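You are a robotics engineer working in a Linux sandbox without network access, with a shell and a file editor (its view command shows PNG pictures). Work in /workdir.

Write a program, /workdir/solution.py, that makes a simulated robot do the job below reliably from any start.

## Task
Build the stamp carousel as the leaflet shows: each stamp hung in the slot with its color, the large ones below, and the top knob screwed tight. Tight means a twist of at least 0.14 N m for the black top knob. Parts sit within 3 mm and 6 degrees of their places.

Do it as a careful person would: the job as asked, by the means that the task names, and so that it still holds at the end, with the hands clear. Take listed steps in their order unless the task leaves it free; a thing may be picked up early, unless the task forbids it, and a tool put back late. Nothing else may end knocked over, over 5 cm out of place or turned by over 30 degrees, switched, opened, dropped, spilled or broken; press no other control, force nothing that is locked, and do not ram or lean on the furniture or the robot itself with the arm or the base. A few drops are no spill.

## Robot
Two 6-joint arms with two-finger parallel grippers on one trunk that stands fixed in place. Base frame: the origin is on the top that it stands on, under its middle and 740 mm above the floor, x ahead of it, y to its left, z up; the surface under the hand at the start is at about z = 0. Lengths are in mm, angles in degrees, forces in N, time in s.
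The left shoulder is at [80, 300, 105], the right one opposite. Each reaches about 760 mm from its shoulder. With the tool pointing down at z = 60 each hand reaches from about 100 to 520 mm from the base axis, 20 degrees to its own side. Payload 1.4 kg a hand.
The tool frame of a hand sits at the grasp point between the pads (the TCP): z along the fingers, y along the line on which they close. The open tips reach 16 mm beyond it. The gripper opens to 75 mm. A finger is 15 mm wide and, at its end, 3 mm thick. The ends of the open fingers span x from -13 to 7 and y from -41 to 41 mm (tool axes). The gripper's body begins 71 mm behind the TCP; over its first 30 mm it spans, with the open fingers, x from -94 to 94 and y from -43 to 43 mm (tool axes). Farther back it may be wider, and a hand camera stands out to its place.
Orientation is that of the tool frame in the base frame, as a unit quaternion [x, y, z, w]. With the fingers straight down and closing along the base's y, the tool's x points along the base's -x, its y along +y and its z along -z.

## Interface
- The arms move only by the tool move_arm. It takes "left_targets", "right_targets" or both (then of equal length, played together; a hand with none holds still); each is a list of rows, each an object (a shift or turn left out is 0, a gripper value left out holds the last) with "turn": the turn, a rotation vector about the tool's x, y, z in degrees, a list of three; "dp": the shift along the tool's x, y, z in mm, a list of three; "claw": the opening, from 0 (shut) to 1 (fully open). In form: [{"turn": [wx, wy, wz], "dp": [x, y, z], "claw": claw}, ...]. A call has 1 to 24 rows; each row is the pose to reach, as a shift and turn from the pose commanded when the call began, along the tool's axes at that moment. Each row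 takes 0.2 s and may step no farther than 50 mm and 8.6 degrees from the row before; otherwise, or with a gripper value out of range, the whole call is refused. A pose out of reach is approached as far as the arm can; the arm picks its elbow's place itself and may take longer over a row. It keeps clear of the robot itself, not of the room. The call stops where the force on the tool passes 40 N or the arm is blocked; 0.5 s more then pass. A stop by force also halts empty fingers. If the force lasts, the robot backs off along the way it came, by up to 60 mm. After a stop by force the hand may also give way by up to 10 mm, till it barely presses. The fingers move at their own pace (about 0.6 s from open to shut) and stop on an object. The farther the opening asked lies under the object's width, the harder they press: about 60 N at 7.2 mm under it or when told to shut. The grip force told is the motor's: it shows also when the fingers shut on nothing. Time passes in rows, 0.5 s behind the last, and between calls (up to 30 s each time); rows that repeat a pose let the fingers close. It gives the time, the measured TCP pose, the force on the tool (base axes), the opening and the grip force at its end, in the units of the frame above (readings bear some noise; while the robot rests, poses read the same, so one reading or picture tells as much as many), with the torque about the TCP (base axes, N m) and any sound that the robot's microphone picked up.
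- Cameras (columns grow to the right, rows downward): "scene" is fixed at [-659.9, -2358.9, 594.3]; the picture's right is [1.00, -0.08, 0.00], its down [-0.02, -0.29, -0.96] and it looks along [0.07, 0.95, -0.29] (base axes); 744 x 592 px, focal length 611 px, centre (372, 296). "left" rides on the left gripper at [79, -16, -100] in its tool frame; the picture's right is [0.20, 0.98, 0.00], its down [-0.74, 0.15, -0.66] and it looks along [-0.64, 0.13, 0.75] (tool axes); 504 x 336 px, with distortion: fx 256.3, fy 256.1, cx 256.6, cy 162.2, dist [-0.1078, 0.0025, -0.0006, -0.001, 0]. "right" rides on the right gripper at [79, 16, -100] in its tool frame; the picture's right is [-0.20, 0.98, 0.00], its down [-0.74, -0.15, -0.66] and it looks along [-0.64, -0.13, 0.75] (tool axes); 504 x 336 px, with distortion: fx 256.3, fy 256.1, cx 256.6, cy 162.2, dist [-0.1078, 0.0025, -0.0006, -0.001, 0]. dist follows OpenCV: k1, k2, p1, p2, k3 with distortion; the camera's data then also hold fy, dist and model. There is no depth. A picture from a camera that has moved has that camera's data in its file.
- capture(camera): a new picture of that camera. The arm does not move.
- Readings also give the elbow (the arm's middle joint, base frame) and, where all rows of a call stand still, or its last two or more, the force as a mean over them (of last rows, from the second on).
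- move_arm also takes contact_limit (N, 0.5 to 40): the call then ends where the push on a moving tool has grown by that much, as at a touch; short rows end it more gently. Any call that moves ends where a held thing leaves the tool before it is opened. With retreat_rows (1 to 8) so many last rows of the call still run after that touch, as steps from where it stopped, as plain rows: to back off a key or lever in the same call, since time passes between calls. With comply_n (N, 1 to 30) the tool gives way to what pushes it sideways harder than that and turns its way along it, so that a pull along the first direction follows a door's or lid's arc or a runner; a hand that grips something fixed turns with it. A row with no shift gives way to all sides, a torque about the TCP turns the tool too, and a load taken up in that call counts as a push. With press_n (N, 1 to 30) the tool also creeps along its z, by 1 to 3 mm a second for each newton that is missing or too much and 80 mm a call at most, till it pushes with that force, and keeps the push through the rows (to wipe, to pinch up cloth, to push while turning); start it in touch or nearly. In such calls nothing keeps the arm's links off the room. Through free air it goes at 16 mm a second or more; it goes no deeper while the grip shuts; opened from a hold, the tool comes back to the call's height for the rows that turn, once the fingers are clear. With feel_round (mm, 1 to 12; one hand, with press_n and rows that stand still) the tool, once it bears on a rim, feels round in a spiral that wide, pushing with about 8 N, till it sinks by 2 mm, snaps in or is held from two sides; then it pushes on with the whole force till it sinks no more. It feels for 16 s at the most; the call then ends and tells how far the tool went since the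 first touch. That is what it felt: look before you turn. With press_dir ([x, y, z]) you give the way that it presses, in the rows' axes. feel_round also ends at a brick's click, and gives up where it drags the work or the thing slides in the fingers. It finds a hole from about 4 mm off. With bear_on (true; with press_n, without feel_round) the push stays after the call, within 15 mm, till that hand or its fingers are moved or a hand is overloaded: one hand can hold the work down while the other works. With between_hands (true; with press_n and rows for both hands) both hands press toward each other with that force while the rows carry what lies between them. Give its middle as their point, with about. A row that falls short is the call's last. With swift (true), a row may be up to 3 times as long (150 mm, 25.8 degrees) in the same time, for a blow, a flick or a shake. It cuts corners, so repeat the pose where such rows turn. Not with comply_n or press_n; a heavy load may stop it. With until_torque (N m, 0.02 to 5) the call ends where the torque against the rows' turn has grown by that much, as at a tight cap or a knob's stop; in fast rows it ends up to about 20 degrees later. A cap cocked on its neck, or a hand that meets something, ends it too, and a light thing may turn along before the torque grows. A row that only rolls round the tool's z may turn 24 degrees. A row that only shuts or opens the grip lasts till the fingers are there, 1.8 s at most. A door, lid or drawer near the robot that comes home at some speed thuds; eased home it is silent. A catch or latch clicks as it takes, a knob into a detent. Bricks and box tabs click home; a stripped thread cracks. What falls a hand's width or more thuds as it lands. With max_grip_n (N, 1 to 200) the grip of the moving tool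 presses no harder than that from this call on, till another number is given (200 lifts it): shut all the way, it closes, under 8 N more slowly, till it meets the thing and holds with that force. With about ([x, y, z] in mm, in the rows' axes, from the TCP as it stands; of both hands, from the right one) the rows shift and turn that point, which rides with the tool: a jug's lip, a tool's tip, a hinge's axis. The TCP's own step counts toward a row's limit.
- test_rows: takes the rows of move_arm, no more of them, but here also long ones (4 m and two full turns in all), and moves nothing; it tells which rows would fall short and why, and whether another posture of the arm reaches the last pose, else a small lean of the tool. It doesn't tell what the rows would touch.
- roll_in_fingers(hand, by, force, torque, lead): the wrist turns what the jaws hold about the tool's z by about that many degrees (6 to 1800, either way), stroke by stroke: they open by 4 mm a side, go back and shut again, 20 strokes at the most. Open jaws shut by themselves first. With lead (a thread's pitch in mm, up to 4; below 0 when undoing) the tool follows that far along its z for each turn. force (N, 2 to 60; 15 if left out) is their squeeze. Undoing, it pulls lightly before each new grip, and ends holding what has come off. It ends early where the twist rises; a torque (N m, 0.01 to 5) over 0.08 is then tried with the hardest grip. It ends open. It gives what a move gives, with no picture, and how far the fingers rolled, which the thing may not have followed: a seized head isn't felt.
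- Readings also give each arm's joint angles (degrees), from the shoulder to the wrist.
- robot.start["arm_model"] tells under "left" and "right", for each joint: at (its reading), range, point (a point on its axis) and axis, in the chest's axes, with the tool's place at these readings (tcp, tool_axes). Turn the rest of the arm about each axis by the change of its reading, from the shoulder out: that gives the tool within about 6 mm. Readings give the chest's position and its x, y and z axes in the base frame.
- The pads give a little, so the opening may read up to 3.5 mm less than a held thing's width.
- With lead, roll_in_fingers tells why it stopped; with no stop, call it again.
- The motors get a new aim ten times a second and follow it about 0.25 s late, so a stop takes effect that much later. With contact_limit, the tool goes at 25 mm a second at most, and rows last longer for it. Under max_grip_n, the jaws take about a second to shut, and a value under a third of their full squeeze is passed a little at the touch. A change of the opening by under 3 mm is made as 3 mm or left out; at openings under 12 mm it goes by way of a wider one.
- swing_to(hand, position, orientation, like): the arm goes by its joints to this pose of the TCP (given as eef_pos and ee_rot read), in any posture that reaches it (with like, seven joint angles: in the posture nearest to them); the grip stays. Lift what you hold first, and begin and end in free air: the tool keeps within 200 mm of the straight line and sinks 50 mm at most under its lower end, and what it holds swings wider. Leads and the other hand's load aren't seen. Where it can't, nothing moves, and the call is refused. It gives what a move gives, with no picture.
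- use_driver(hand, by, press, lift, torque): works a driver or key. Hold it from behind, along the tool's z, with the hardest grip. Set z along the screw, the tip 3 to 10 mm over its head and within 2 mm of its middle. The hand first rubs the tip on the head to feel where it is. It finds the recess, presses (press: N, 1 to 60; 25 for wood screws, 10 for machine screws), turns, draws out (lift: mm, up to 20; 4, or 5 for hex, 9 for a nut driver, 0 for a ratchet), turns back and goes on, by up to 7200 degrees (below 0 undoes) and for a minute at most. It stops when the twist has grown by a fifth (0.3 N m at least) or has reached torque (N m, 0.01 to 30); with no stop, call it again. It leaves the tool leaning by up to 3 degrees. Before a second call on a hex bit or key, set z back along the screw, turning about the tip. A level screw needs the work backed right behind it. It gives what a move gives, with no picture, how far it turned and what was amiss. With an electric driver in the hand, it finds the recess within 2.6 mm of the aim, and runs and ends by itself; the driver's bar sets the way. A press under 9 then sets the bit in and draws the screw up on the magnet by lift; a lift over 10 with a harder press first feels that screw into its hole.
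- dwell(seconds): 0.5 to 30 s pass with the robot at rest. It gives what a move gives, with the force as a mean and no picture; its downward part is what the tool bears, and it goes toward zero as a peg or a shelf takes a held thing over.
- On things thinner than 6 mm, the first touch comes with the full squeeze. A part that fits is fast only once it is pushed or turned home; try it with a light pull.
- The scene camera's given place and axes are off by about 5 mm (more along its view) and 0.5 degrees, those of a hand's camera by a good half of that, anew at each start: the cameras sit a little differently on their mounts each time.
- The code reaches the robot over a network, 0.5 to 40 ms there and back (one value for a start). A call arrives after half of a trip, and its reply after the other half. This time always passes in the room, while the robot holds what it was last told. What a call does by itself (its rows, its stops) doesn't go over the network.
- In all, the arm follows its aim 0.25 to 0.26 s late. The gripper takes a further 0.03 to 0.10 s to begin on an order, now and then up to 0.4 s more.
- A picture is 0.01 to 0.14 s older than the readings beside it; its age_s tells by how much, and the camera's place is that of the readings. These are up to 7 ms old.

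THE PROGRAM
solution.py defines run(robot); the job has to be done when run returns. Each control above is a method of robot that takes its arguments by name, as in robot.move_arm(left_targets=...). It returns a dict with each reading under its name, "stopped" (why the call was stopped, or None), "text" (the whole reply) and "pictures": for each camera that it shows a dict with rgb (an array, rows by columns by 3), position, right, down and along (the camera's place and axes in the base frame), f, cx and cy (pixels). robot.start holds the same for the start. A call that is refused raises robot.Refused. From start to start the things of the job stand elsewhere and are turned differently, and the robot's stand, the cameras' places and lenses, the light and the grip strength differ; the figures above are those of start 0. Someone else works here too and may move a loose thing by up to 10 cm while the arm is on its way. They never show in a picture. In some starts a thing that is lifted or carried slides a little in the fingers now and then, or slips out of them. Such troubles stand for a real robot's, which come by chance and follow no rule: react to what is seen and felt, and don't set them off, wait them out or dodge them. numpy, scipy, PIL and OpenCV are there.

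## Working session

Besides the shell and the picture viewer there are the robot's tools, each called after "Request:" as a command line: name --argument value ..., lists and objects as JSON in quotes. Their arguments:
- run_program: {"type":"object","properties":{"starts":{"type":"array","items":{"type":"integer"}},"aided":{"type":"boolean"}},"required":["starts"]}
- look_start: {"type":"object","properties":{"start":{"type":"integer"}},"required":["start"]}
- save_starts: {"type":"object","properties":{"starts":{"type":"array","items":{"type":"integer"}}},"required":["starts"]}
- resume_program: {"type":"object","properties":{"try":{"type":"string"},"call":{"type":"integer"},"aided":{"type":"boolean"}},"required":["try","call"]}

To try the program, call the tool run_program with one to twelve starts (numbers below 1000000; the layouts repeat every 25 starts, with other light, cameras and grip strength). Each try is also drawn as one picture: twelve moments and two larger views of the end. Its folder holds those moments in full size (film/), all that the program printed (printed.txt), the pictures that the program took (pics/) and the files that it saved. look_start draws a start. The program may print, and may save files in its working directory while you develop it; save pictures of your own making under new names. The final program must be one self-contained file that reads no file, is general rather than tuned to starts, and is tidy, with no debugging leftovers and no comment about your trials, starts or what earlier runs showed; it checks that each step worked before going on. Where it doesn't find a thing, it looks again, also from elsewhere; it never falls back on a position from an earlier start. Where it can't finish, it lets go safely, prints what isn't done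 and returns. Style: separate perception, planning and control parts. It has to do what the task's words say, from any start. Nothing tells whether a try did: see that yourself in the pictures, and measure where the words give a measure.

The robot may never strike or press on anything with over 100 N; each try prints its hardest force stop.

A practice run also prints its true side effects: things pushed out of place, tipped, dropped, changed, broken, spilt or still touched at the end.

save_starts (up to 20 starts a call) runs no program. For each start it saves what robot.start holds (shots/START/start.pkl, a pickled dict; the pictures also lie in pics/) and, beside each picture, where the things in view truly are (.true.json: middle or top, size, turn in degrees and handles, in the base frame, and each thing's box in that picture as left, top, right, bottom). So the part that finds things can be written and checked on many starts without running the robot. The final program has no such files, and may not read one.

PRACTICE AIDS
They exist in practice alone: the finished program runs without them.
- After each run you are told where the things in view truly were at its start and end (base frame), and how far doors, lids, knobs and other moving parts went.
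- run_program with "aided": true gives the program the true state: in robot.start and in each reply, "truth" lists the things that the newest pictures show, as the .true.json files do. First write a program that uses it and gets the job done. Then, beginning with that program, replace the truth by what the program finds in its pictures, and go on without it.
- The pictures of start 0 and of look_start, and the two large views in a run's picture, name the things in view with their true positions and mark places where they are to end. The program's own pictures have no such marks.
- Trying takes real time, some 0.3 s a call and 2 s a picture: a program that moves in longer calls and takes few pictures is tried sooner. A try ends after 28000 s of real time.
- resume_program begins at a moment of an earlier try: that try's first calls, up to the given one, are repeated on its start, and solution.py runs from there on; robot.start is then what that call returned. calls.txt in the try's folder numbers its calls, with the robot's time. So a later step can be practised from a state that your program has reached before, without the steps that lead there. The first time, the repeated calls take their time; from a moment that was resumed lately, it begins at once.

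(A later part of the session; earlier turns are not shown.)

```bash
cd /workdir && cat src/f_scene.py
```

```text
# ======================================================================================
# Perception: what is known of the parts, kept up to date with every picture
# ======================================================================================

class Part:
    """A part of the kit. label is the evidence that a stamp's label is on its -y side."""

    def __init__(self, kind, place):
        self.kind, self.shape, self.place = kind, SHAPES[kind], place
        self.color, self.dots, self.label = None, None, 0.0
        self.fitted, self.tight, self.lost, self.abandoned = kind == "foot", False, False, False
        self.inspected, self.reseated, self.taken = 0, 0, []

    def __str__(self):
        return self.kind.replace(" ", f" {self.color} ") if self.color else self.kind

    @property
    def pose(self):
        return self.place.pose

    @property
    def centre(self):
        return apply(self.pose, [self.shape.middle * UP])[0]

    @property
    def hulls(self):
        pose = self.pose
        return [apply(pose, points) for points in self.shape.bulk]

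    @property
    def resting(self):
        return isinstance(self.place, Place) and not self.lost

    @property
    def lying(self):
        return self.resting and lean_of(self.pose) > 45

    @property
    def reversed(self):
        """Whether a stamp was seen hanging with its label toward the post."""
        return self.label < -0.5

    def distance(self, points):
        """How far the points are beside the part, seen from above."""
        x, y, radius = column(np.concatenate(self.hulls))[:3]
        return np.linalg.norm(points[..., :2] - [x, y], axis=-1) - radius

    def may_show(self, views, point, tolerance=0.45):
        """Whether the pictures have a stamp's color at this point; other parts are not told by color."""
        color = median_color([patch_color(view, point + circle(4, count=6)) for view in views])
        return not self.color or color_distances([color], [self.color])[0, 0] < tolerance

    def note_label(self, evidence):
        """Adds evidence, and turns the stamp's frame round if the label is on the other side."""
        self.label += evidence
        if self.label < 0:
            self.label, half_turn = -self.label, standing(0, 0, 0, 180)
            if isinstance(self.place, Place):
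                self.place.rest = self.place.rest @ half_turn
            else:
                self.place.offset = self.place.offset @ half_turn


class Scene:
    """The parts that were found. Its pose is that of the post, on which the carousel is built."""

    TABLE = (-30, 620)

    def __init__(self):
        self.map, self.parts = Map(), []

    def all_of(self, kind):
        return [part for part in self.parts if part.kind == kind]

    def one(self, kind):
        return next(iter(self.all_of(kind)), None)

    def held_by(self, arm):
        return next((part for part in self.parts if getattr(part.place, "base", None) is arm), None)

    def missing(self):
        return [kind for kind, count in COUNTS.items() if len(self.all_of(kind)) < count]

    @property
    def pose(self):
        return standing(*self.one("foot").pose[:2, 3])

    def wheel_for(self, stamp):
        return next(self.one(wheel) for wheel in CARRIES if CARRIES[wheel] == stamp.kind)

    def seat_of(self, stamp, out=0.0, up=0.0):
        """The pose of a stamp in the slot of its color."""
        wheel = self.wheel_for(stamp)
        return wheel.pose @ slot_pose(wheel.kind, wheel.dots.index(stamp.color) * 360 / len(wheel.dots), out, up)

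    def miss_of(self, stamp):
        """The twist from its seat to a stamp, taken at its head: x runs along the rim, y toward the post."""
        head = standing(0, 0, STAMPS[stamp.kind][3])
        return to_twist(inverse(self.seat_of(stamp) @ head) @ stamp.pose @ head)

    def settle(self, part):
        """Notes where a part that leaves the fingers will come to rest."""
        pose = part.pose
        on_post = inverse(self.pose) @ pose
        if part.kind in SEATS and np.linalg.norm(on_post[:2, 3]) < 8 and pose[2, 3] < POST_TOP + 3:
            height = np.clip(pose[2, 3], SEATS["knob"], KNOB_START) if part.kind == "knob" else SEATS[part.kind]
            part.place = Attached(self, standing(0, 0, height, yaw_of(on_post)))
        elif part.kind in STAMPS and self.wheel_for(part).fitted and np.linalg.norm(self.miss_of(part)[:3]) < 18:
            part.place = Attached(self.wheel_for(part), inverse(self.wheel_for(part).pose) @ self.seat_of(part))
        else:
            rest = min(rests_of(part.kind), key=lambda rest: np.linalg.norm(rest[2, :3] - pose[2, :3]))
            part.place, part.lost = Place(pose, rest), pose[2, 3] > rest[2, 3] + 5

    def unblocked(self, view, pose, middle, ignore=()):
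        """The view without the parts that may hide one at this pose."""
        camera, hulls = view.pose, []
        reach = np.linalg.norm(pose[:2, 3] - camera[:2, 3])
        height = apply(pose, [middle * UP])[0, 2]
        for part in self.parts:
            if part not in ignore and not part.lost:
                nearer = np.linalg.norm(part.pose[:2, 3] - camera[:2, 3]) < reach - 5
                hulls += [hull for hull in part.hulls
                          if hull[:, 2].min() > height - 1.5 or (nearer and hull[:, 2].max() > pose[2, 3] + 6)]
        return view.without([apply(inverse(camera), hull) for hull in hulls])

    def view_of(self, view, part):
        return self.unblocked(view, part.pose, part.shape.middle, [part])

    @staticmethod
    def best_views(views, point, count):
        merits = np.array([sight_quality(view, view.pose[None], point[None], 12)[0, 0]
                           / np.linalg.norm(view.pose[:3, 3] - point) for view in views])
        return [views[index] for index in np.argsort(-merits)[:count] if merits[index] > 3e-4]

    def sight(self, view, part, slack=3.0):
        """Fits a resting part near its place in one picture, and keeps a good fit for the map."""
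        pose = inverse(view.pose) @ part.pose
        middle = apply(pose, [part.shape.middle * UP])[0]
        if (not 30 < middle[2] < 700 or np.any(abs(view.project(middle) - view.centre) > 0.6 * view.size)
                or view.model.hides(view.joints, part.centre)):
            return None
        view = self.view_of(view, part)
        wide = np.clip(slack * view.focal[0] / middle[2], 3, 10)
        fit = fit_shape(view, part.shape, pose, (slack, slack, 1.2, 0.6, 0.6, 5), (wide, 0.7 * wide, 3, 2, 1.5),
                        pivot=inverse(part.place.rest))
        if fit.samples < 25:
            return None
        if fit.support > 0.66:
            self.map.sightings.append(Sighting(view, fit, part.place))
            if part.kind in STAMPS:
                part.note_label(label_evidence(view, part.kind, view.pose @ fit.pose))
        return fit

    def find_wheels(self, views):
        """Wheels show their whole pose in one picture, so the arms are first calibrated on them."""
        grid = table_grid(self.TABLE, (-750, 1100), 5)
        for view, kind in itertools.product(views, WHEELS):
            fit = find_wheel(view, kind, grid)
            if fit and all(wheel.resting and wheel.dots is None for wheel in self.all_of(kind)):
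                if not self.one(kind):
                    self.parts.append(Part(kind, Place(view.pose @ fit.pose)))
                wheel = self.one(kind)
                turn = yaw_of(wheel.pose) - yaw_of(view.pose @ fit.pose)
                pose = fit.pose @ standing(0, 0, 0, turn - wrap(turn, 360 / WHEELS[kind][1]))
                fit = fit_shape(view, wheel.shape, pose, (15, 15, 25, 4, 4, 6), (2, 1.5))
                self.map.sightings.append(Sighting(view, fit, wheel.place))
        self.map.adjust((300, 100, 30, 10, 3, 3))

    def is_taken(self, point, ignore=None, room=6.0):
        return any(part.distance(point) < room for part in self.parts if part.resting and part is not ignore)

    def candidates(self, views, kind, grid, count, sought=None, rest=np.eye(4)):
        """The likeliest places of such a part that no other part explains, with their scores.
        A known part that is sought has to show its color, and may touch others or be at its last place."""
        middle = apply(rest, [SHAPES[kind].middle * UP])[0, 2]
        spots = blob_spots(views, grid, middle, 75 if kind == "foot" else 20)
        spots = [spot for spot in spots if body_room(*spot) > 0.4 * SHAPES[kind].radius]
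        if sought:
            spots = [sought.centre * [1, 1, 0]] + [spot for spot in spots if sought.may_show(views, spot + middle * UP)]
        spots, found = (spot for spot in spots if not self.is_taken(spot, sought, -5 if sought else 6)), []
        for spot in itertools.islice(spots, count):
            best = [self.unblocked(view, standing(*spot), middle, [sought])
                    for view in self.best_views(views, spot + middle * UP, 3)]
            if best:
                found.append((*trial(best, kind, spot, rest), kind))
        return found

    def discover(self, views, kinds, stretch, least):
        """Adds the missing parts of these kinds that can be found on this stretch of the table.
        Returns the other places at which one may be, the likeliest first."""
        views = [view for view in views if self.map.knows(view.model)]
        grid = table_grid((self.TABLE[0], self.pose[0, 3] + 205) if self.one("foot") else self.TABLE, stretch, 3)
        count = 8 + sum(COUNTS[kind] - len(self.all_of(kind)) for kind in kinds) + 30 * ("foot" in kinds)
        found = [one for kind in kinds if kind in self.missing() for one in self.candidates(views, kind, grid, count)]
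        found, new = sorted(found, key=lambda one: -one[0]), []
        for score, place, kind in found:
            if score > least and kind in self.missing() and not self.is_taken(place.pose[:3, 3]):
                new.append(Part(kind, place))
                self.parts.append(new[-1])
        for view, part in itertools.product(views, new):
            self.sight(view, part, 4)
        self.map.adjust((10, 3))
        leads = [place.pose[:3, 3] for score, place, kind in found if kind in self.missing()]
        return [lead for lead in leads if not self.is_taken(lead)]

    def read_colors(self, views):
        """Names the colors of the stamps and dots that have none yet."""
        for kind in STAMPS:
            new = [stamp for stamp in self.all_of(kind) if not stamp.color]
            free = [name for name in PALETTES[kind] if all(stamp.color != name for stamp in self.all_of(kind))]
            colors = [median_color([handle_color(self.view_of(view, stamp), kind, stamp.pose)
                                    for view in self.best_views(views, stamp.centre, 5)]) for stamp in new]
            for stamp, name in zip(new, name_colors(colors, free) if new else ()):
                stamp.color = name
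        for wheel in (part for part in self.parts if part.kind in WHEELS and not part.dots):
            colors = np.array([dot_colors(self.view_of(view, wheel), wheel.kind, wheel.pose)
                               for view in self.best_views(views, wheel.centre, 7)])
            wheel.dots = name_colors([median_color(dot) for dot in np.swapaxes(colors, 0, 1)], PALETTES[wheel.kind])

    def review(self, view, skip=None):
        """Checks the resting parts against a new picture, and follows those that were moved."""
        fits = {part: self.sight(view, part) for part in self.parts if part.resting and part is not skip}
        self.map.adjust()
        for part, fit in fits.items():
            if fit and fit.support < 0.42 and fit.samples > 40 and (part.color or part.dots or part.kind not in PALETTES):
                self.refind([view], part, 125, 0.7)

    @staticmethod
    def by_dots(view, wheel, pose):
        """The wheel's pose, turned by whole slots so that the dots' colors are in their places."""
        slots = len(wheel.dots)
        distances = color_distances(dot_colors(view, wheel.kind, pose), wheel.dots)
        shift = np.argmin([np.trace(np.roll(distances, -shift, 0)) + 1.2 * (shift > 0) for shift in range(slots)])
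        return pose @ standing(0, 0, 0, shift * 360 / slots)

    def refind(self, views, part, reach, least):
        """Looks for a part up to reach from where it was; tells whether it was found."""
        x, y = part.pose[:2, 3]
        if part.kind in WHEELS:
            grid = table_grid((x - reach - 110, x + reach + 110), (y - reach - 110, y + reach + 110), 5)
            fits = [(view, find_wheel(view, part.kind, grid)) for view in views]
            found = [(fit.support, Place(self.by_dots(view, part, view.pose @ fit.pose))) for view, fit in fits if fit]
        else:
            grid = table_grid((x - reach, x + reach), (y - reach, y + reach), 3)
            found = [one[:2] for rest in rests_of(part.kind)[::2]
                     for one in self.candidates(views, part.kind, grid, int(reach / 20) + 1, part, rest)]
        for score, place in sorted(found, key=lambda one: -one[0]):
            middle = apply(place.pose, [part.shape.middle * UP])[0]
            stray = lean_of(place.pose) > 45 and middle[1] < self.pose[1, 3] + OTHER_WORK
            if score > least - 0.06 * bool(part.color) and part.may_show(views, middle, 0.3) and not stray:
                part.place, part.lost, part.label, part.inspected = place, False, 0.0, 0
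                for view in views:
                    self.sight(view, part)
                self.map.adjust()
                return True
        return False

    def check_yaw(self, view, stamp):
        """Turns a standing stamp on the map if a close picture shows its block clearly better that way."""
        view, pose = self.view_of(view, stamp), inverse(view.pose) @ stamp.pose
        fits = [fit_shape(view, stamp.shape, pose @ turn, (4, 4, 1.2, 0.6, 0.6, 8), (8, 5, 3, 2, 1.5))
                for turn in standing(0, 0, 0, [0, 20, -20, 40, -40, 60, -60, 80, -80])]
        best = max(fits, key=lambda fit: fit.support)
        if best.support > max(0.66, fits[0].support + 0.03) and gap(fits[0].pose, best.pose)[1] > 5:
            stamp.place = Place(view.pose @ best.pose)
            stamp.label *= gap(pose, best.pose)[1] < 40

    def measure(self, view, part):
        """The pose of a resting part as this picture shows it, if it is near its place."""
        if part.kind in STAMPS and not part.lying:
            self.check_yaw(view, part)
        rest, fit = part.place.rest, self.sight(view, part, 4)
        if not fit or fit.support < 0.55:
            return None
        level = view.pose @ fit.pose @ inverse(rest)
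        return standing(*level[:3, 3], yaw_of(level)) @ part.place.rest

    def measure_held(self, view, part, shape=None):
        """Corrects how the part sits in the fingers; tells whether the picture shows it there.
        It can slide, pitch and spin between the jaws, but hardly move across them."""
        shape, hold, back = shape or CLOSE_SHAPES[part.kind], part.place.offset, inverse(view.model.mount)
        tool, stamp = inverse(hold), part.kind in STAMPS
        pivot = standing(0, 0, (tool @ [0, 0, 7, 1])[2], heading(tool[:3, 1]) - 90)
        if stamp:
            view = self.unblocked(view, part.pose, shape.middle, [part, self.wheel_for(part)])
        plain = not stamp or shows_block(view, shape, back @ hold)
        slack, enough = ((2, 0.8, 2, 1, 4, 7), 0.8) if plain else ((1.5, 0.8, 1.5, 0.5, 1, 0.1), 0.6)
        slips = [frame(rot(1, pitch), slide * UP) for pitch, slide in ((0, 0), (8, 0), (-8, 0), (0, -5), (16, -2), (-16, -2))]
        slips += list(standing(0, 0, 0, [16, -16, 34, -34, 56, -56, 80, -80])) * (stamp and plain)
        best = fit_near(view, shape, back @ hold, slack, pivot, slips, enough)
        if best.merit < 0.5:
            return False
        part.place.offset = inverse(back) @ best.pose
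        part.label *= gap(hold, part.place.offset)[1] < 40
        if stamp and shape is CLOSE_SHAPES[part.kind]:
            part.note_label(label_evidence(view, part.kind, view.pose @ best.pose))
        return True

    def measure_wheel(self, view, wheel):
        """Corrects the pose of a wheel on the post; tells whether the picture shows it there."""
        view, back = self.view_of(view, wheel), inverse(view.pose)
        level = self.pose @ standing(0, 0, SEATS[wheel.kind], yaw_of(wheel.pose))
        best = best_fit((fit_shape(view, wheel.shape, back @ level @ standing(0, 0, 0, turn), (2, 2, 1.5, 1, 1, 8),
                                   (8, 5, 3, 2, 1.5), back @ level) for turn in (0, 7, -7, 14, -14, 21, -21, 28)), 0.8)
        if best.merit < 0.62 or best.samples < 50:
            return False
        wheel.place.offset = inverse(self.pose) @ self.by_dots(view, wheel, view.pose @ best.pose)
        return True

    def measure_hung(self, view, stamp):
        """Corrects how a stamp hangs in its slot; tells whether the picture shows it there.
        A clear look at its outer face outweighs what was known of its label."""
        wheel, seat = self.wheel_for(stamp), self.seat_of(stamp)
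        view = self.unblocked(view, seat, stamp.shape.middle, [stamp, wheel])
        shape, pose = hung_shape(wheel.kind), inverse(view.pose) @ seat @ standing(0, 0, 0, self.miss_of(stamp)[5])
        plain = shows_block(view, shape, pose)
        slips = [*standing(0, [0, -5, -10]), *standing(0, 0, 0, [12, -12, 26, -26, 45, -45] * plain)]
        best = fit_near(view, shape, pose, (1, 3, 0.4, 1, 1, 7 if plain else 0.1), standing(0, 0, shape.middle), slips, 0.78)
        if best.merit < 0.48:
            return False
        stamp.place, stamp.lost = Attached(wheel, inverse(wheel.pose) @ view.pose @ best.pose), False
        view = view.without([apply(best.pose, shape.solids[-1].points)])
        stamp.label = min(stamp.label, 2.5) + label_evidence(view, stamp.kind, stamp.pose)
        return True

    def measure_threaded(self, view, part):
        """Corrects the pose of a part on the post; tells whether the picture shows it at its place."""
        fit = fit_shape(self.view_of(view, part), part.shape, inverse(view.pose) @ part.pose, (1, 1, 4, 1, 1, 3),
                        (8, 5, 3, 2, 1.5))
        x, y, z = (inverse(self.pose) @ view.pose @ fit.pose)[:3, 3]
        seated = fit.support > 0.5 and -4.5 < z - SEATS[part.kind] < (12 if part.kind == "knob" else 4.5)
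        if seated:
            part.place.offset = standing(x, y, z)
        return seated
```

```bash
cd /workdir && cat dev/r1.py dev/r8.py dev/r9.py dev/ed.py; cat dev/tail.py
```

```text
from c1 import *
import re
def cases(pattern='047*'):
    for run in sorted(glob.glob('/workdir/runs/'+pattern)):
        L=open(run+'/trace.txt').read().splitlines()
        for i,l in enumerate(L):
            m=re.match(r'\[(\d+) p(\d+) .*SEARCH (.*)',l)
            if not m or not any(('DROP '+m.group(3)) in x for x in L[max(0,i-6):i]): continue
            n,p,name=int(m.group(1)),int(m.group(2)),m.group(3); idx=[]
            for l2 in L[i+1:]:
                m2=re.match(r'\[(\d+) p(\d+) \d+s\] +(.*)',l2)
                if m2.group(3).startswith('refind '+name):
                    idx.append(int(m2.group(2)))
                    if ' True ' in l2: break
                if m2.group(3).startswith(('TAKE','TROUBLE','SEARCH')): break
            yield run,n,name,sorted(set(idx))[:7]
def truths(run):
    f=open(run+'/views.pkl','rb'); out={}
    while True:
        try: r=pickle.load(f); out[r[0]]=r
        except EOFError: return out
def setup(run,n,name,idx):
    j=job_at(os.path.basename(run),n); S=j.scene; part=next(p for p in S.parts if str(p)==name); R=truths(run)
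    V=[]
    for i in idx:
        _,hand,joints,sense,opening,T=R[i]; v=View(picture(run,i),S.map.models[hand],joints,sense,opening); v.index=i; v.truth=T; V.append(v)
    before=true_of(R[idx[0]-1][5],part); t=None
    for i in range(idx[0],max(R)+1):
        t=true_of(R[i][5],part)
        if t and t!=before and t['centre'][2]<40: break
    offs=[p.pose[:2,3]-np.array(true_of(R[idx[0]][5],p)['centre'][:2]) for p in S.parts if p.resting and p.kind!='foot' and true_of(R[idx[0]][5],p)]
    return j,part,V,t,np.median(offs,0) if offs else np.zeros(2)
if __name__=='__main__':
    rows=[]
    for run,n,name,idx in cases():
        if len(idx)<3: continue
        j,part,V,t,off=setup(run,n,name,idx)
        print(run[-3:],n,name,idx,'from',part.pose[:2,3].round(),'true',t['centre'],t.get('tilt'),t['yaw'],'off',off.round())
        row=[]
        for v in V:
            px,d=v.locate(np.array([t['centre']],float)+[*off,0]); w=int(np.clip(130*256/d[0],50,200))
            im=draw(v,[],(px[0,0]-w/2,px[0,1]-w/2,w,w),170/w); im=cv2.resize(im,(170,170))
            cv2.putText(im,f'{run[-3:]} {v.index} d{d[0]:.0f}',(2,12),0,.45,(0,255,255)); row.append(im)
        rows+=row+[np.zeros((170,170,3),np.uint8)]*(7-len(row))
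    sheet(rows,7)
    print(t)
from r1 import *
import time
for run,n,name,idx in cases():
    j,part,V,t,off=setup(run,n,name,idx); S=j.scene; out=[]; old=part.place
    for k in range(len(V)):
        t0=time.time(); ok=S.refind(V[max(0,k-1):k+1],part,240,.66)
        if ok: break
    c=np.mean([part.shape.points[:,2].max(),0]); mid=apply(part.pose,[c*UP])[0]
    print(run[-3:],name,len(V),'->',k+1 if ok else 'none',f'{time.time()-t0:.1f}s',t and ok and ((mid-t['centre']-[*off,0]).round(),round(lean_of(part.pose)),t.get('tilt')))
from r1 import *
import lib
want=sys.argv[1:]
for run,n,name,idx in cases():
    if not any(w.split(':')[0] in run and w.split(':')[1] in name for w in want): continue
    j,part,V,t,off=setup(run,n,name,idx); S=j.scene; V=V[-2:]
    for v in V: S.review(v)
    x,y=part.pose[:2,3]; grid=table_grid((x-240,x+240),(y-240,y+240),3); print(run[-3:],name,t and (np.array(t['centre'][:2])+off).round(),t and t['tilt'])
    for rest in rests_of(part.kind)[::2]:
        middle=apply(rest,[part.shape.middle*UP])[0,2]; sp=blob_spots(V,grid,middle,20); o=[]
        for k,s in enumerate(sp):
            if t and np.linalg.norm(s[:2]-t['centre'][:2]-off)<35:
                c=median_color([patch_color(v,s+middle*UP+circle(4,count=6)) for v in V]); sc,pl=trial([S.unblocked(v,standing(*s),middle,[part]) for v in S.best_views(V,s+middle*UP,3)] or V,part.kind,s,rest)
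                c2=median_color([patch_color(v,apply(pl.pose,[part.shape.middle*UP])[0]+circle(4,count=6)) for v in V]); d=lambda c:part.color and round(color_distances([c],[part.color])[0,0],2)
                o.append(f"#{k} {s[:2].round()} d{d(c)} tk{int(S.is_taken(s,part,-5))} sc{sc:.2f} d{d(c2)}")
        print('   ',round(lean_of(rest)),len(sp),*o[:3])
import glob
def sub(old,new,count=1):
    hits=[f for f in sorted(glob.glob('/workdir/src/*.py'))+['/workdir/dev/tail.py'] if old in open(f).read()]
    n=sum(open(f).read().count(old) for f in hits)
    if n==0 or (count and n!=count): print('!! FAILED',n,repr(old[:70])); return
    for f in hits:
        s=open(f).read(); open(f,'w').write(s.replace(old,new))


# ---- development tail ----
import pickle as _pk, time as _tm, os as _os, sys as _sys
np.set_printoptions(precision=1, suppress=True, linewidth=170)
class _Rec:
    def __init__(s, robot): s._r = robot; s.start = robot.start; s.Refused = robot.Refused; s.n = 0; s.pics = 0; s.clock = 0; s.truth = {}; s.pairs = {}
    def __getattr__(s, n):
        if n.startswith('__'): raise AttributeError(n)
        def f(**k):
            r = getattr(s._r, n)(**k); s.n += 1; s.pics += n == 'capture'; s.clock = r.get('clock', s.clock)
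            now = {t['name']: t for t in r.get('truth') or []}; s.truth.update(now)
            for name, t in now.items():
                w = now.get(name.split()[0] + ' stamp wheel')
                if w and name.endswith('stamp'): s.pairs[name] = (t, w)
            if VERBOSE and n == 'move_arm': _log('       reply', {x: r[x] for x in r if x.endswith('force') and x.split('_')[0] + '_targets' in k or ' ' in x and 'joint' not in x and 'chest' not in x})
            for x in r:
                if 'leant' in x: _log('   LEANT', x); print('LEANT', s.n, x)
            if r.get('stopped'): _log('   STOP', r['stopped'][:150])
            snd = {x: r[x] for x in r if 'sound' in x or 'heard' in x}
            if snd: _log('   SOUND', snd)
            return r
        return f
    def __getstate__(s): return {}
_R = None; _F = open('trace.txt', 'w')
def _log(*a): print(f'[{_R.n} p{_R.pics} {_R.clock:.0f}s]', *a, file=_F, flush=True)
def _wrap(cls, name, pre=None, post=None):
    f = getattr(cls, name)
    def g(s, *a, **k):
        if pre: pre(s, *a, **k)
        r = f(s, *a, **k)
        if post: post(r, s, *a, **k)
        return r
    setattr(cls, name, g)
def _tilt(g): return np.arctan2(-g[2, 0], -g[2, 2]) / RAD
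def _state(job):
    lenses, job.lenses = job.lenses, {h: copy.copy(v) for h, v in job.lenses.items()}
    for v in job.lenses.values(): v.rgb = v.light = None
    _os.makedirs('st', exist_ok=True); _pk.dump(job, open(f'st/{_R.n}.pkl', 'wb')); job.lenses = lenses
_wrap(Job, 'advance', lambda s, *a: _state(s)); _wrap(Job, 'tighten', lambda s, *a: _state(s))
_wrap(Job, 'perform', lambda s, st: _log(st.action.upper(), st.hand, st.part, f'cost {st.cost:.1f}', '' if st.grasp is None else f'tilt {_tilt(st.grasp):.0f} way {st.way} ang {st.angle}', '' if st.pose is None else st.pose[:3, 3]))
_wrap(Job, 'look_round', None, lambda r, s, v: _log('round', len(v), s.planner.hands, [(str(p), p.pose[:2, 3]) for p in s.scene.parts]))
_wrap(Planner, 'side_look', None, lambda r, s, p: _log('  side look', r[0], f'tilt {_tilt(r[1]):.0f} aside {wrap(heading(-r[1][:3, 2]) - s.slot_heading(p)):.0f}'))
_wrap(Job, 'look_closely', lambda s, p, f=None: _log('  close look', p))
_wrap(Job, 'survey', None, lambda r, s, v: _log('SURVEY', *[f'{p}{p.pose[:2, 3].round()}{yaw_of(p.pose):.0f}/{p.label:.1f}' for p in s.scene.parts], s.scene.missing()))
for _n in ('read_label', 'search', 'inspect'): _wrap(Job, _n, lambda s, p, _n=_n: _log(_n.upper(), p))
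_wrap(Job, 'close_on', None, lambda r, s, a, p, pose: _log('  width', a.opening))
_wrap(Job, 'look_at_slot', None, lambda r, s, a, p, *o: _log('  slot', r))
_wrap(Job, 'is_caught', lambda s, a, p: _log('  tapped in', p.pose[:3, 3] - s.scene.pose[:3, 3]), lambda r, s, a, p: _log('  caught', r, p.pose[:3, 3] - s.scene.pose[:3, 3]))
_wrap(Job, 'takes_thread', None, lambda r, s, a, p: _log('  thread holds', r, p.pose[:3, 3] - s.scene.pose[:3, 3]))
_wrap(Job, 'lower', None, lambda r, s, a, p, l: _log('  lowered', p.pose[:3, 3] - s.scene.pose[:3, 3], l))
_wrap(Job, 'screw', None, lambda r, s, a, k, *x: _log('  screw', r, k.pose[:3, 3] - s.scene.pose[:3, 3], a.torque))
_wrap(Job, 'twist_harder', None, lambda r, s, a, k, idle: _log('  twist', r, idle))
_wrap(Job, 'release', lambda s, a, o: _log('  release at', s.scene.held_by(a).pose[:3, 3] - s.scene.pose[:3, 3]))
_wrap(Planner, 'shun', lambda s: _sys.exc_info()[1] and _log('  TROUBLE', _sys.exc_info()[1]))
_fits = []
_fs = fit_shape
def fit_shape(*a, **k):
    r = _fs(*a, **k); _fits.append(r); del _fits[:-20]; return r
def _best(): return f'sup {max((f.support for f in _fits), default=0):.2f} n {_fits[-1].samples if _fits else 0} x{len(_fits)}'
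def _held(s, v, p, *a): _fits.clear(); s._o = p.place.offset
_wrap(Scene, 'measure_held', _held, lambda r, s, v, p, *a: _log('  held', r, _best(), to_twist(inverse(s._o) @ p.place.offset), f'label {p.label:.1f}', _err(p)))
_wrap(Scene, 'measure', lambda *a: _fits.clear(), lambda r, s, v, p: _log('  seen', _best(), r is not None and to_twist(inverse(p.pose) @ r), f'label {p.label:.1f}'))
_wrap(Scene, 'measure_wheel', _held, lambda r, s, v, p: _log('  wheel', r, _best(), p.place.offset[:3, 3], f'yaw {yaw_of(p.pose):.1f} lean {lean_of(p.pose):.1f}'))
_wrap(Scene, 'measure_hung', lambda *a: _fits.clear(), lambda r, s, v, p: _log('  hung', r, _best(), s.miss_of(p), _hungerr(s, p)))
_wrap(Scene, 'measure_threaded', lambda *a: _fits.clear(), lambda r, s, v, p: _log('  threaded', r, _best(), (p.pose - s.pose)[:3, 3]))
_wrap(Scene, 'refind', lambda s, v, p, *a: setattr(s, '_p', p.pose), lambda r, s, v, p, *a: _log('  refind', p, a, r, (p.pose - s._p)[:2, 3], f'{wrap(yaw_of(p.pose) - yaw_of(s._p)):.0f} label {p.label:.1f} lean {lean_of(p.pose):.0f}', (_true(p) or {}).get('tilt')))
_wrap(Scene, 'discover', None, lambda r, s, v, kinds, st, least: len(kinds) > 1 and _log('  discover', len(v), least, s.missing(), [x[:2].round() for x in r[:3]]))
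def _true(p):
    n = {'large wheel': 'large stamp wheel', 'small wheel': 'small stamp wheel'}.get(p.kind, str(p))
    return _R.truth.get(n) or next((t for k, t in _R.truth.items() if all(w in k for w in str(p).split())), None)
def _slid(r, a, *poses, speed=10, end='rest'):
    if VERBOSE:
        job = _JOB[0]; p = job.scene.held_by(a)
        _log('     slide', end, 'miss', (a.pose - poses[-1])[:3, 3], 'part', p and (p.pose - job.scene.pose)[:3, 3], 'strain', a.strain)
_wrap(Arm, 'slide', None, _slid)
_JOB = []
_wrap(Job, "build", lambda s: _JOB.append(s))
def _halt(s, *a):
    if UNTIL and _R.n > UNTIL: raise SystemExit
_wrap(Job, 'advance', _halt)
VERBOSE = _os.path.exists('/workdir/dev/VERBOSE'); UNTIL = int(open('/workdir/dev/UNTIL').read()) if _os.path.exists('/workdir/dev/UNTIL') else 0
def _err(p):
    t = _true(p)
    return f"yawerr {wrap(yaw_of(p.pose) - t['yaw']):.0f} lean {lean_of(p.pose):.0f}/{t['tilt']}" if t and p.kind in STAMPS else ''
def _hungerr(s, p):
    t, w = _true(p), _true(s.wheel_for(p))
    if not (t and w): return ''
    d = np.subtract(t['centre'], w['centre']); n = WHEELS[s.wheel_for(p).kind]
    return f"TRUE yaw {wrap(t['yaw'] - 90 - w['yaw'], 360 / n[1]):.0f} out {np.hypot(*d[:2]) - n[0] + SEAT_INSET:.1f}"
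_REC = []
_DROPS = open('/workdir/dev/DROP').read().split(',') if _os.path.exists('/workdir/dev/DROP') else []
def _drop(r, s, st):
    k = next((d for d in _DROPS if d.strip() in str(st.part)), None)
    if k and lean_of(st.pose) < 45:
        _DROPS.remove(k); a = s.arms[st.hand]; rng = np.random.default_rng(_R.n)
        try: a.slide(a.pose @ frame(rot(0, rng.uniform(-20, 20)) @ rot(1, rng.choice([-15, 20]))))
        except Trouble: pass
        _log('DROP', st.part); s.release(a, 50); raise Trouble('dropped')
_wrap(Job, 'take', None, _drop)
def _verdict(job):
    T = dict(_R.truth); T.update({t['name']: t for t in _R.capture(camera='scene').get('truth') or []}); out = []
    if not T: return
    base = T['large stamp wheel']['centre']
    for n, z in (('long wooden sleeve', 50.5), ('large stamp wheel', 98), ('short wooden sleeve', 135.5), ('small stamp wheel', 173), ('brass collar', 192), ('black top knob', 211.5)):
        if n not in T: out.append('?' + n); continue
        d = np.subtract(T[n]['centre'], [*base[:2], z])
        if np.linalg.norm(d) > 2.5: out.append(f'!{n} {d}')
    for p in job.scene.parts:
        if p.kind in STAMPS:
            if str(p) not in _R.pairs: out.append('?' + str(p)); continue
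            t, tw = _R.pairs[str(p)]; n = WHEELS[job.scene.wheel_for(p).kind]
            d = np.subtract(t['centre'], tw['centre']); a = heading(d) - tw['yaw']; a -= wrap(a, 360 / n[1])
            y = wrap(t['yaw'] - 90 - tw['yaw'] - a); o = np.hypot(*d[:2]) - n[0] + SEAT_INSET
            out.append(('!' + str(p) + ' ' if abs(y) > 6 or abs(o) > 3 else '') + f"{y:.0f}/{o:.1f}/{p.color[:2]}{a % 360 * n[1] / 360:.0f}")
    print('VERDICT', ' '.join(out))
_wrap(Job, 'finish', None, lambda r, s: _verdict(s))
def _look(r, s, arm, reply=None): r.index = _R.pics if reply is None else 0; r.opening = arm.opening; r.truth = dict(_R.truth); _pk.dump((r.index, arm.hand, r.joints, r.sense, r.opening, r.truth), open('views.pkl', 'ab'))
_wrap(Hands, 'look', None, _look)
def _record(name):
    def pre(s, v, p, *a):
        kept, s.map.sightings = s.map.sightings, []
        shapes = [q.shape for q in s.parts]
        for q in s.parts: q.shape = None
        with open('rec.pkl', 'ab') as f: _pk.dump((name, v.index, v.model.hand, v.joints, v.sense, v.opening, s, s.parts.index(p), bool(a and a[0]), v.truth), f)
        s.map.sightings = kept
        for q, sh in zip(s.parts, shapes): q.shape = sh
    _wrap(Scene, name, pre)
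for _n in ('measure_held', 'measure_wheel', 'measure_hung', 'measure', 'measure_threaded'): _record(_n)
_run = run
def run(robot):
    global _R
    _R = _Rec(robot); t0 = _tm.time()
    try:
        if RESUME:
            global UNTIL
            path = next(p for p in RESUME.split(',') if p.split('/')[0].split('_')[1] == _os.getcwd().split('_')[-1]).replace('/', '/st/')
            job = _pk.load(open(f'/workdir/runs/{path}.pkl', 'rb')); job.robot = _R; _R.n = int(_os.path.basename(path))
            if UNTIL: UNTIL += _R.n
            for a in job.arms.values(): a.robot = _R
            for p in job.scene.parts: p.__dict__.setdefault('taken', [])
            job.__dict__.setdefault('active', None); job.planner.__dict__.setdefault('wanted', None); _JOB.append(job)
            Job.begin = lambda s: None
            if not job.scene.one('large wheel').resting: Job.make_room = lambda s: None
            try: job.build()
            except (Unfinished, Trouble) as reason: print(f"Stopping: {reason}.")
            job.finish()
        else: _run(_R)
    except SystemExit: pass
    except Exception:
        import traceback; open('crash.txt', 'w').write(traceback.format_exc()); print('CRASH', *traceback.format_exc().splitlines()[-4:])
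    finally: print(f'calls {_R.n} pics {_R.pics} clock {_R.clock:.0f} real {_tm.time() - t0:.0f} cpu {_tm.process_time():.0f}')
if _os.path.exists('/workdir/dev/EXP'): exec(open('/workdir/dev/EXP').read())
```

```bash
cd /workdir && cat src/l_skills.py
```

```text
# ======================================================================================
# Control: what the hands can do. Each skill checks its result and raises Trouble otherwise.
# ======================================================================================

class Hands:
    """Moving, looking, taking and leaving."""

    def __init__(self, robot):
        self.robot, self.scene = robot, Scene()
        self.arms = {hand: Arm(robot, hand, model) for hand, model in self.scene.map.models.items()}
        self.planner, self.active = Planner(self.scene, self.arms), None

    def look(self, arm, reply=None):
        picture = (reply or self.robot.capture(camera=arm.hand))["pictures"][arm.hand]
        return View(picture, arm.model, arm.joints, arm.sense, arm.opening)

    def drive(self, arm, joints, end):
        if arm is not self.active:
            self.active = arm
            arm.synchronize()
        route = self.planner.route(arm, joints) if joint_room(joints) > 0.5 else None
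        if route is None:
            raise Trouble("no clear way")
        arm.follow(route, end=end)

    def park(self, arm):
        if abs(arm.joints - parked(arm.hand)).max() > 6:
            self.drive(arm, parked(arm.hand), "roughly")

    def travel(self, arm, tool, end="rest"):
        """Brings the tool to a pose through free air, with the other arm out of the way."""
        self.park(next(other for other in self.arms.values() if other is not arm))
        self.planner.last = (arm.hand, tool)
        self.drive(arm, arm.model.joints(tool), end)

    def look_from(self, hand, tool):
        arm = self.arms[hand]
        if arm.opening > 2 * SHUT:
            arm.grip(SHUT)
        self.travel(arm, tool, "roughly")
        return self.look(arm)

    def look_closely(self, point, facing=None):
        """A close picture of a point, each time from another side."""
        view = self.look_from(*self.planner.close_look(point, facing))
        self.planner.shun()
        return view

    def has_hold(self, arm, part):
        return abs(arm.opening - GRIPS[part.kind].width) < 3.5

    def close_on(self, arm, part, pose):
        """Grips the part that is at this pose."""
        grip = GRIPS[part.kind]
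        arm.grip(0, grip.force)
        if not self.has_hold(arm, part):
            arm.grip(grip.narrow_opening)
            raise Trouble(f"the fingers missed the {part}")
        offset = inverse(arm.pose) @ pose
        part.place = Attached(arm, shifted(offset, apply(offset, [grip.height * UP])[0] * [0, -1, 0]))
        part.fitted, arm.friction.payload = False, grip.weight

    def look_at_held(self, arm, part, shape=None):
        """A picture in which the part's seat in the fingers has been measured anew."""
        view = self.look(arm)
        if not self.has_hold(arm, part):
            raise Trouble(f"the {part} left the fingers")
        self.scene.measure_held(view, part, shape)
        return view

    def release(self, arm, opening):
        self.scene.settle(self.scene.held_by(arm))
        arm.friction.payload = 0.0
        arm.grip(opening)

    def notice_loss(self, arm):
        """Tells whether the arm has just lost what it held."""
        part = self.scene.held_by(arm)
        if part and not self.has_hold(arm, part):
            self.release(arm, GRIPS[part.kind].narrow_opening)
            return True
        return False

    @contextmanager
    def way_out(self, arm, *poses):
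        """Leaves a narrow place through these poses if something goes wrong in it."""
        try:
            yield
        except Trouble:
            if self.notice_loss(arm):
                poses = [shifted(arm.pose, max(poses[-1][2, 3] - arm.pose[2, 3], 15) * UP)]
            arm.slide(*poses, end="roughly")
            raise

    def look_down_way(self, arm, tool, way):
        """Looks at the table under the tool's pose from as high on the way up as shows it."""
        slant, rise = WAYS[way][:2]
        poses = lifted(tool, slant, np.linspace(rise, min(rise, 27), 4))
        sights = apply(inverse(poses @ arm.model.mount), [tool[:3, 3] * [1, 1, 0]])[:, 0]
        arm.slide(poses[np.argmax(np.r_[-sights[:-1, 1] < 0.56 * sights[:-1, 2], True])], speed=20)
        return self.look(arm)

    def confirm(self, view, part):
        """The pose of a resting part in this picture; if it is not there, it is sought in it."""
        self.scene.review(view, skip=part)
        pose = part.pose if view.model.hides(view.joints, part.centre) else self.scene.measure(view, part)
        if pose is None:
            part.lost = not self.scene.refind([view], part, 125, 0.66)
            raise Trouble(f"the {part} is not where it was")
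        return pose

    def take(self, step):
        arm, part = self.arms[step.hand], step.part
        slant, rise = WAYS[step.way][:2]
        if arm.model.hides(arm.model.joints(lifted(step.pose @ step.grasp, slant, np.array([20, rise]))), part.centre).any():
            self.confirm(self.look_closely(part.centre), part)
        arm.grip(GRIPS[part.kind].opening)
        self.travel(arm, lifted(step.pose @ step.grasp, slant, rise), "roughly")
        pose = self.confirm(self.look_down_way(arm, step.pose @ step.grasp, step.way), part)
        if gap(pose, step.pose)[1] > 25:
            raise Trouble(f"the {part} faces another way")
        tool = pose @ step.grasp
        self.planner.last = (arm.hand, tool)
        part.taken.append((arm.hand, step.grasp))
        with self.way_out(arm, lifted(tool, slant, rise)):
            arm.assure(lifted(tool, slant, rise * DOWN_AND_UP))
            arm.slide(lifted(tool, slant, min(rise, 20)), tool)
            if gap(arm.pose, tool)[0] > 2:
                arm.slide(tool)
            if gap(arm.pose, tool)[0] > (8 if part.lying else 4.5):
                raise Trouble(f"the fingers did not get round the {part}")
            self.close_on(arm, part, pose)
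            arm.slide(lifted(tool, slant, rise), speed=16, end="roughly")
        self.look_at_held(arm, part)

    def leave(self, step):
        arm, part = self.arms[step.hand], step.part
        slant, rise = WAYS[step.way][:2]
        self.travel(arm, lifted(step.pose @ step.grasp, slant, rise), "roughly")
        self.scene.review(self.look_at_held(arm, part))
        if self.scene.is_taken(step.pose[:3, 3], room=part.shape.radius + 4):
            raise Trouble("the place is not free")
        tool = min((step.pose @ turn @ inverse(part.place.offset) for turn in standing(0, 0, 0, [0, 180])),
                   key=lambda tool: gap(tool, arm.pose)[1])
        self.planner.last = (arm.hand, tool)
        with self.way_out(arm, lifted(tool, slant, rise)):
            arm.assure(lifted(tool, slant, rise * DOWN_AND_UP))
            arm.slide(lifted(tool, slant, rise), lifted(tool, slant, 8), speed=16, end="roughly")
            arm.slide(shifted(tool, -2 * UP), speed=4, end="touch")
            if part.pose[2, 3] > step.pose[2, 3] + 3:
                raise Trouble(f"the {part} did not come down to the table")
            self.release(arm, GRIPS[part.kind].opening)
            self.confirm(self.look_down_way(arm, tool, step.way), part)
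        arm.slide(lifted(tool, slant, rise), speed=20, end="roughly")


class Fitter(Hands):
    """Putting parts on the post, hanging stamps and screwing the knob."""

    def __init__(self, robot):
        super().__init__(robot)
        self.post_shifts = {hand: np.zeros(2) for hand in SIDES}

    def feel_for_post(self, arm, part, tool_at):
        """Stirs the part lightly on the post's tip, each time where the post is likeliest, until it slips on."""
        spots = self.scene.pose[:2, 3] + self.post_shifts[arm.hand] + table_grid((-9, 9.1), (-9, 9.1), 0.5)[..., :2]
        odds = (1 + np.sum((spots - spots.mean((0, 1))) ** 2, -1) / 5) ** -1.5
        spiral = (direction(np.arange(0, 721, 45)) * np.linspace(0, 4, 17)[:, None] + 2.5 * arm.behind)[:, :2]
        for attempt in range(24):
            spot = spots[least(-cv2.GaussianBlur(odds, (0, 0), 2))]
            arm.slide(tool_at(spot, POST_TOP + 8), tool_at(spot, POST_TOP + 3), speed=5)
            tried = part.pose[:2, 3]
            arm.slide(tool_at(spot, POST_TOP), *(tool_at(spot + shift, POST_TOP - 6) for shift in spiral),
                      tool_at(spot + spiral[0], POST_TOP - 9), speed=2.5, end="push")
            caught = part.pose[2, 3] < POST_TOP - 1.2 and self.is_caught(arm, part)
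            if caught and (part.kind != "knob" or self.takes_thread(arm, part)):
                self.post_shifts[arm.hand] = part.pose[:2, 3] - self.scene.pose[:2, 3]
                return
            odds *= 1 - 0.65 * np.exp(-np.sum((spots - tried) ** 2, -1) / 5)
            arm.slide(tool_at(spot, POST_TOP + 8), speed=5, end="touch")
            self.look_at_held(arm, part)
        raise Trouble(f"the {part} did not go on the post")

    def is_caught(self, arm, part):
        """Whether the post keeps the part from being moved sideways."""
        middle, reached = arm.pose, []
        for shift in (6, -6):
            arm.slide(middle @ standing(0, shift), speed=4, end="push")
            reached.append(part.pose[:3, 3])
        arm.slide(shifted(middle, np.mean(reached, 0) - (middle @ part.place.offset)[:3, 3]), speed=4, end="touch")
        return np.linalg.norm(reached[0] - reached[1]) < 6

    def takes_thread(self, arm, knob):
        """Gives the knob a first turn; tells whether the thread then holds it against a light pull."""
        self.screw(arm, knob, knob.pose, -55, 5)
        start = arm.pose
        arm.slide(shifted(start, 7 * UP), speed=3, end="push")
        arm.relax()
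        return arm.pose[2, 3] - start[2, 3] < 3.5

    def lower(self, arm, part, lowest):
        """Leads a part down the post. Lest it jam, the hand keeps a little behind, and more so after a jam."""
        goal, jams = shifted(arm.pose, arm.behind), 0
        while jams < 3:
            height = part.pose[2, 3]
            drop = min(height - lowest + 1, 12 + POST_TOP - height, 45)
            goal[2, 3] = arm.pose[2, 3] - drop
            arm.slide(goal, speed=7, end="touch")
            miss = arm.pose[:3, 3] - goal[:3, 3]
            if miss[2] > 7:
                jams += 1
                goal = shifted(goal, arm.behind * (-3 if jams == 2 else 1) + (miss[2] + 4) * UP)
                arm.slide(goal, speed=5, end="touch")
            elif height - drop < lowest:
                return
            else:
                goal = shifted(goal, miss / 2)

    def thread(self, step):
        arm, part, yaw, lowest = self.arms[step.hand], step.part, yaw_of(step.pose), step.pose[2, 3]

        def tool_at(spot, height):
            return standing(*spot, height, yaw) @ inverse(part.place.offset)

        self.travel(arm, tool_at(self.scene.pose[:2, 3], POST_HOVER))
        self.look_at_held(arm, part)
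        above = arm.pose
        with self.way_out(arm, above):
            self.feel_for_post(arm, part, tool_at)
            if part.kind == "knob":
                above = shifted(arm.pose, 25 * UP)
            else:
                self.lower(arm, part, lowest)
                self.look_at_held(arm, part)
                if part.pose[2, 3] > min(lowest + 15, POST_TOP - 8):
                    raise Trouble(f"the {part} sticks on the post")
            self.release(arm, GRIPS[part.kind].opening)
            if part.kind not in WHEELS:
                part.fitted = self.scene.measure_threaded(self.look(arm), part)
        arm.slide(above, speed=20, end="roughly")

    def inspect(self, part):
        """Looks whether a part that was let go on the post sits at its place."""
        for attempt in range(3):
            view = self.look_closely(part.centre)
            part.fitted = (self.scene.measure_wheel if part.kind in WHEELS else self.scene.measure_threaded)(view, part)
            if part.fitted:
                return
        part.lost = True
        raise Trouble(f"the {part} is not on the post")

    def slot_tool(self, stamp, out, up):
        """The tool's pose at which the held stamp is that far out of its slot and above its seat."""
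        return self.scene.seat_of(stamp, out, up) @ inverse(stamp.place.offset)

    def look_at_slot(self, arm, stamp, out, up):
        """The twist from its seat to the stamp that is held about there, as a new picture shows them."""
        wheel = self.scene.wheel_for(stamp)
        view = self.look_at_held(arm, stamp, hung_shape(wheel.kind, out, up))
        if not self.scene.measure_wheel(view, wheel) and out > 0:
            raise Trouble("the wheel is not to be seen")
        return self.scene.miss_of(stamp)

    def hang(self, step):
        arm = self.arms[step.hand]
        self.travel(arm, self.slot_tool(step.part, *SLOT_HOVER), "roughly")
        self.insert(arm, step.part)

    def insert(self, arm, stamp):
        """Lines a held stamp up at the mouth of its slot, where all of it can be seen, and hangs it."""
        play = neck_play(self.scene.wheel_for(stamp).kind)
        with self.way_out(arm, self.slot_tool(stamp, *SLOT_HOVER)):
            for attempt in range(4):
                arm.slide(self.slot_tool(stamp, SLOT_MOUTH, play))
                miss = self.look_at_slot(arm, stamp, SLOT_MOUTH, play)
                if stamp.reversed:
                    stamp.note_label(0)
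                    raise Trouble(f"the label of the {stamp} faces inward")
                if abs(miss[0]) > 25 or abs(miss[5]) > 30:
                    raise Trouble(f"the slot of the {stamp} is elsewhere")
                if abs(miss[0]) < 4 and abs(miss[5]) < 8:
                    break
        with self.way_out(arm, self.slot_tool(stamp, SLOT_MOUTH, play), self.slot_tool(stamp, *SLOT_HOVER)):
            arm.slide(*(self.slot_tool(stamp, *where) for where in ((SLOT_MOUTH - 8, play), (5, play), SLOT_END)),
                      speed=5, end="touch")
        self.seat(arm, stamp)

    def seat(self, arm, stamp):
        """Sets down a stamp that is held over the end of its slot, and looks how it hangs."""
        play = neck_play(self.scene.wheel_for(stamp).kind)
        with self.way_out(arm, *(self.slot_tool(stamp, *where) for where in ((5, play), (SLOT_MOUTH, play), SLOT_HOVER))):
            miss = self.look_at_slot(arm, stamp, *SLOT_END)
            if abs(miss[0]) > 5 or abs(miss[1]) > 9:
                raise Trouble(f"the {stamp} is not in its slot")
            arm.slide(self.slot_tool(stamp, SLOT_END[0], 3), self.slot_tool(stamp, SLOT_END[0], 0), speed=3, end="touch")
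        self.release(arm, GRIPS[stamp.kind].narrow_opening)
        arm.slide(shifted(arm.pose, 28 * UP), end="roughly")
        try:
            view = self.look_from(*self.planner.side_look(stamp))
        except Trouble:
            view = self.look(arm)
        self.check_hung(view, stamp)

    def check_hung(self, view, stamp):
        """Tells whether the picture shows a stamp in its slot, and notes if it hangs well there."""
        seen = self.scene.measure_wheel(view, self.scene.wheel_for(stamp)) and self.scene.measure_hung(view, stamp)
        miss = self.scene.miss_of(stamp)
        straight = max(-miss[1] / 1.9, abs(miss[5]) / 3.6) < 1 + 0.15 * stamp.reseated
        stamp.fitted = seen and straight and not stamp.reversed
        return seen

    def turn(self, step):
        """Takes hold of a hanging stamp, leads the wheel round by it, and hangs it anew."""
        arm, stamp, wheel = self.arms[step.hand], step.part, self.scene.wheel_for(step.part)

        def grasp():
            return frame(self.scene.seat_of(stamp)[:3, :3], stamp.pose[:3, 3]) @ step.grasp

        arm.grip(GRIPS[stamp.kind].narrow_opening)
        self.travel(arm, shifted(grasp(), 28 * UP))
        if not self.check_hung(self.look(arm), stamp):
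            stamp.lost = not any(self.check_hung(self.look_closely(stamp.centre), stamp) for attempt in range(2))
            raise Trouble(f"the {stamp} was not to be seen in its slot")
        if stamp.fitted and not step.angle:
            return
        stamp.reseated += not step.angle
        with self.way_out(arm, shifted(grasp(), 28 * UP)):
            arm.slide(shifted(grasp(), 20 * UP), grasp())
            self.close_on(arm, stamp, stamp.pose)
        post, angles = self.scene.pose, np.linspace(0, step.angle, int(abs(step.angle) / 5) + 1)
        turns = post @ standing(0, 0, 0, angles) @ inverse(post)
        arc = turns @ self.slot_tool(stamp, *SLOT_LEAD) if step.angle else ()
        try:
            arm.slide(*arc, turns[-1] @ self.slot_tool(stamp, *SLOT_END), speed=12, end="touch")
        finally:
            turned_by = heading(stamp.centre - post[:3, 3]) - self.planner.slot_heading(stamp)
            wheel.place.offset = standing(0, 0, 0, turned_by) @ wheel.place.offset
            free = self.planner.has_passage(arm.hand, wheel, self.planner.slot_heading(stamp))
            (self.insert if free else self.seat)(arm, stamp)

    def screw(self, arm, knob, pose, angle, pace):
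        """Turns the knob held at this pose, pace degrees a row; tells the angle made and if it resisted."""
        start, before = inverse(knob.place.offset), yaw_of(knob.pose)
        angles = np.linspace(0, angle, int(abs(angle) / pace) + 2)[1:]
        poses = standing(*pose[:2, 3], pose[2, 3] - 1 + PITCH * angles / 360, before + angles) @ start
        try:
            arm.push_through(arm.joints_along(poses), until_torque=0.17)
            resisted = False
        except Stopped:
            resisted = True
        return wrap(yaw_of(knob.pose) - before), resisted

    def twist_harder(self, arm, knob, idle):
        """Leans on the knob in small steps; tells the torque beyond that of turning it freely."""
        start, torque = knob.pose, 0.0
        for angle in np.arange(1.5, 16, 1.5):
            arm.push_through(arm.joints_along((start @ standing(0, 0, 0, -angle) @ inverse(knob.place.offset))[None]))
            torque = max(torque, arm.torque - idle)
            if torque > 0.25:
                break
        return torque

    def tighten(self, knob):
        """Screws the knob down stroke by stroke until it resists with more than the torque asked for."""
        step, grip = self.planner.stroke(knob), GRIPS["knob"]
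        if step.cost == np.inf:
            raise Trouble("no hand can turn the knob")
        arm, idle = self.arms[step.hand], []
        arm.grip(grip.narrow_opening)
        self.travel(arm, shifted(standing(*knob.pose[:3, 3]) @ step.grasp, 28 * UP), "roughly")
        arm.slide(standing(*knob.pose[:3, 3]) @ step.grasp)
        while not knob.tight and len(idle) < 70:
            with self.way_out(arm, shifted(arm.pose, 28 * UP)):
                if not self.scene.measure_threaded(self.look(arm), knob):
                    knob.fitted = False
                    raise Trouble("the knob is not to be seen")
                pose = standing(*knob.pose[:3, 3])
                arm.slide(pose @ step.grasp)
                self.close_on(arm, knob, pose)
                try:
                    pace = 7 if pose[2, 3] > SEATS["knob"] + 3 else 3
                    angle, resisted = self.screw(arm, knob, pose, step.angle, pace)
                    if resisted and self.has_hold(arm, knob):
                        torque = self.twist_harder(arm, knob, np.median(idle or [0.14]))
                        knob.tight = torque > 0.19 and pose[2, 3] < SEATS["knob"] + 3
                    idle.append(arm.torque if not resisted else np.median(idle or [0.14]))
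                    arm.relax()
                finally:
                    self.release(arm, grip.narrow_opening)
                    knob.fitted = True
            if not knob.tight:
                arm.slide(*pose @ standing(0, 0, 0, np.linspace(angle, 0, 12)) @ step.grasp, speed=38)
        arm.slide(shifted(arm.pose, 28 * UP), end="roughly")
```

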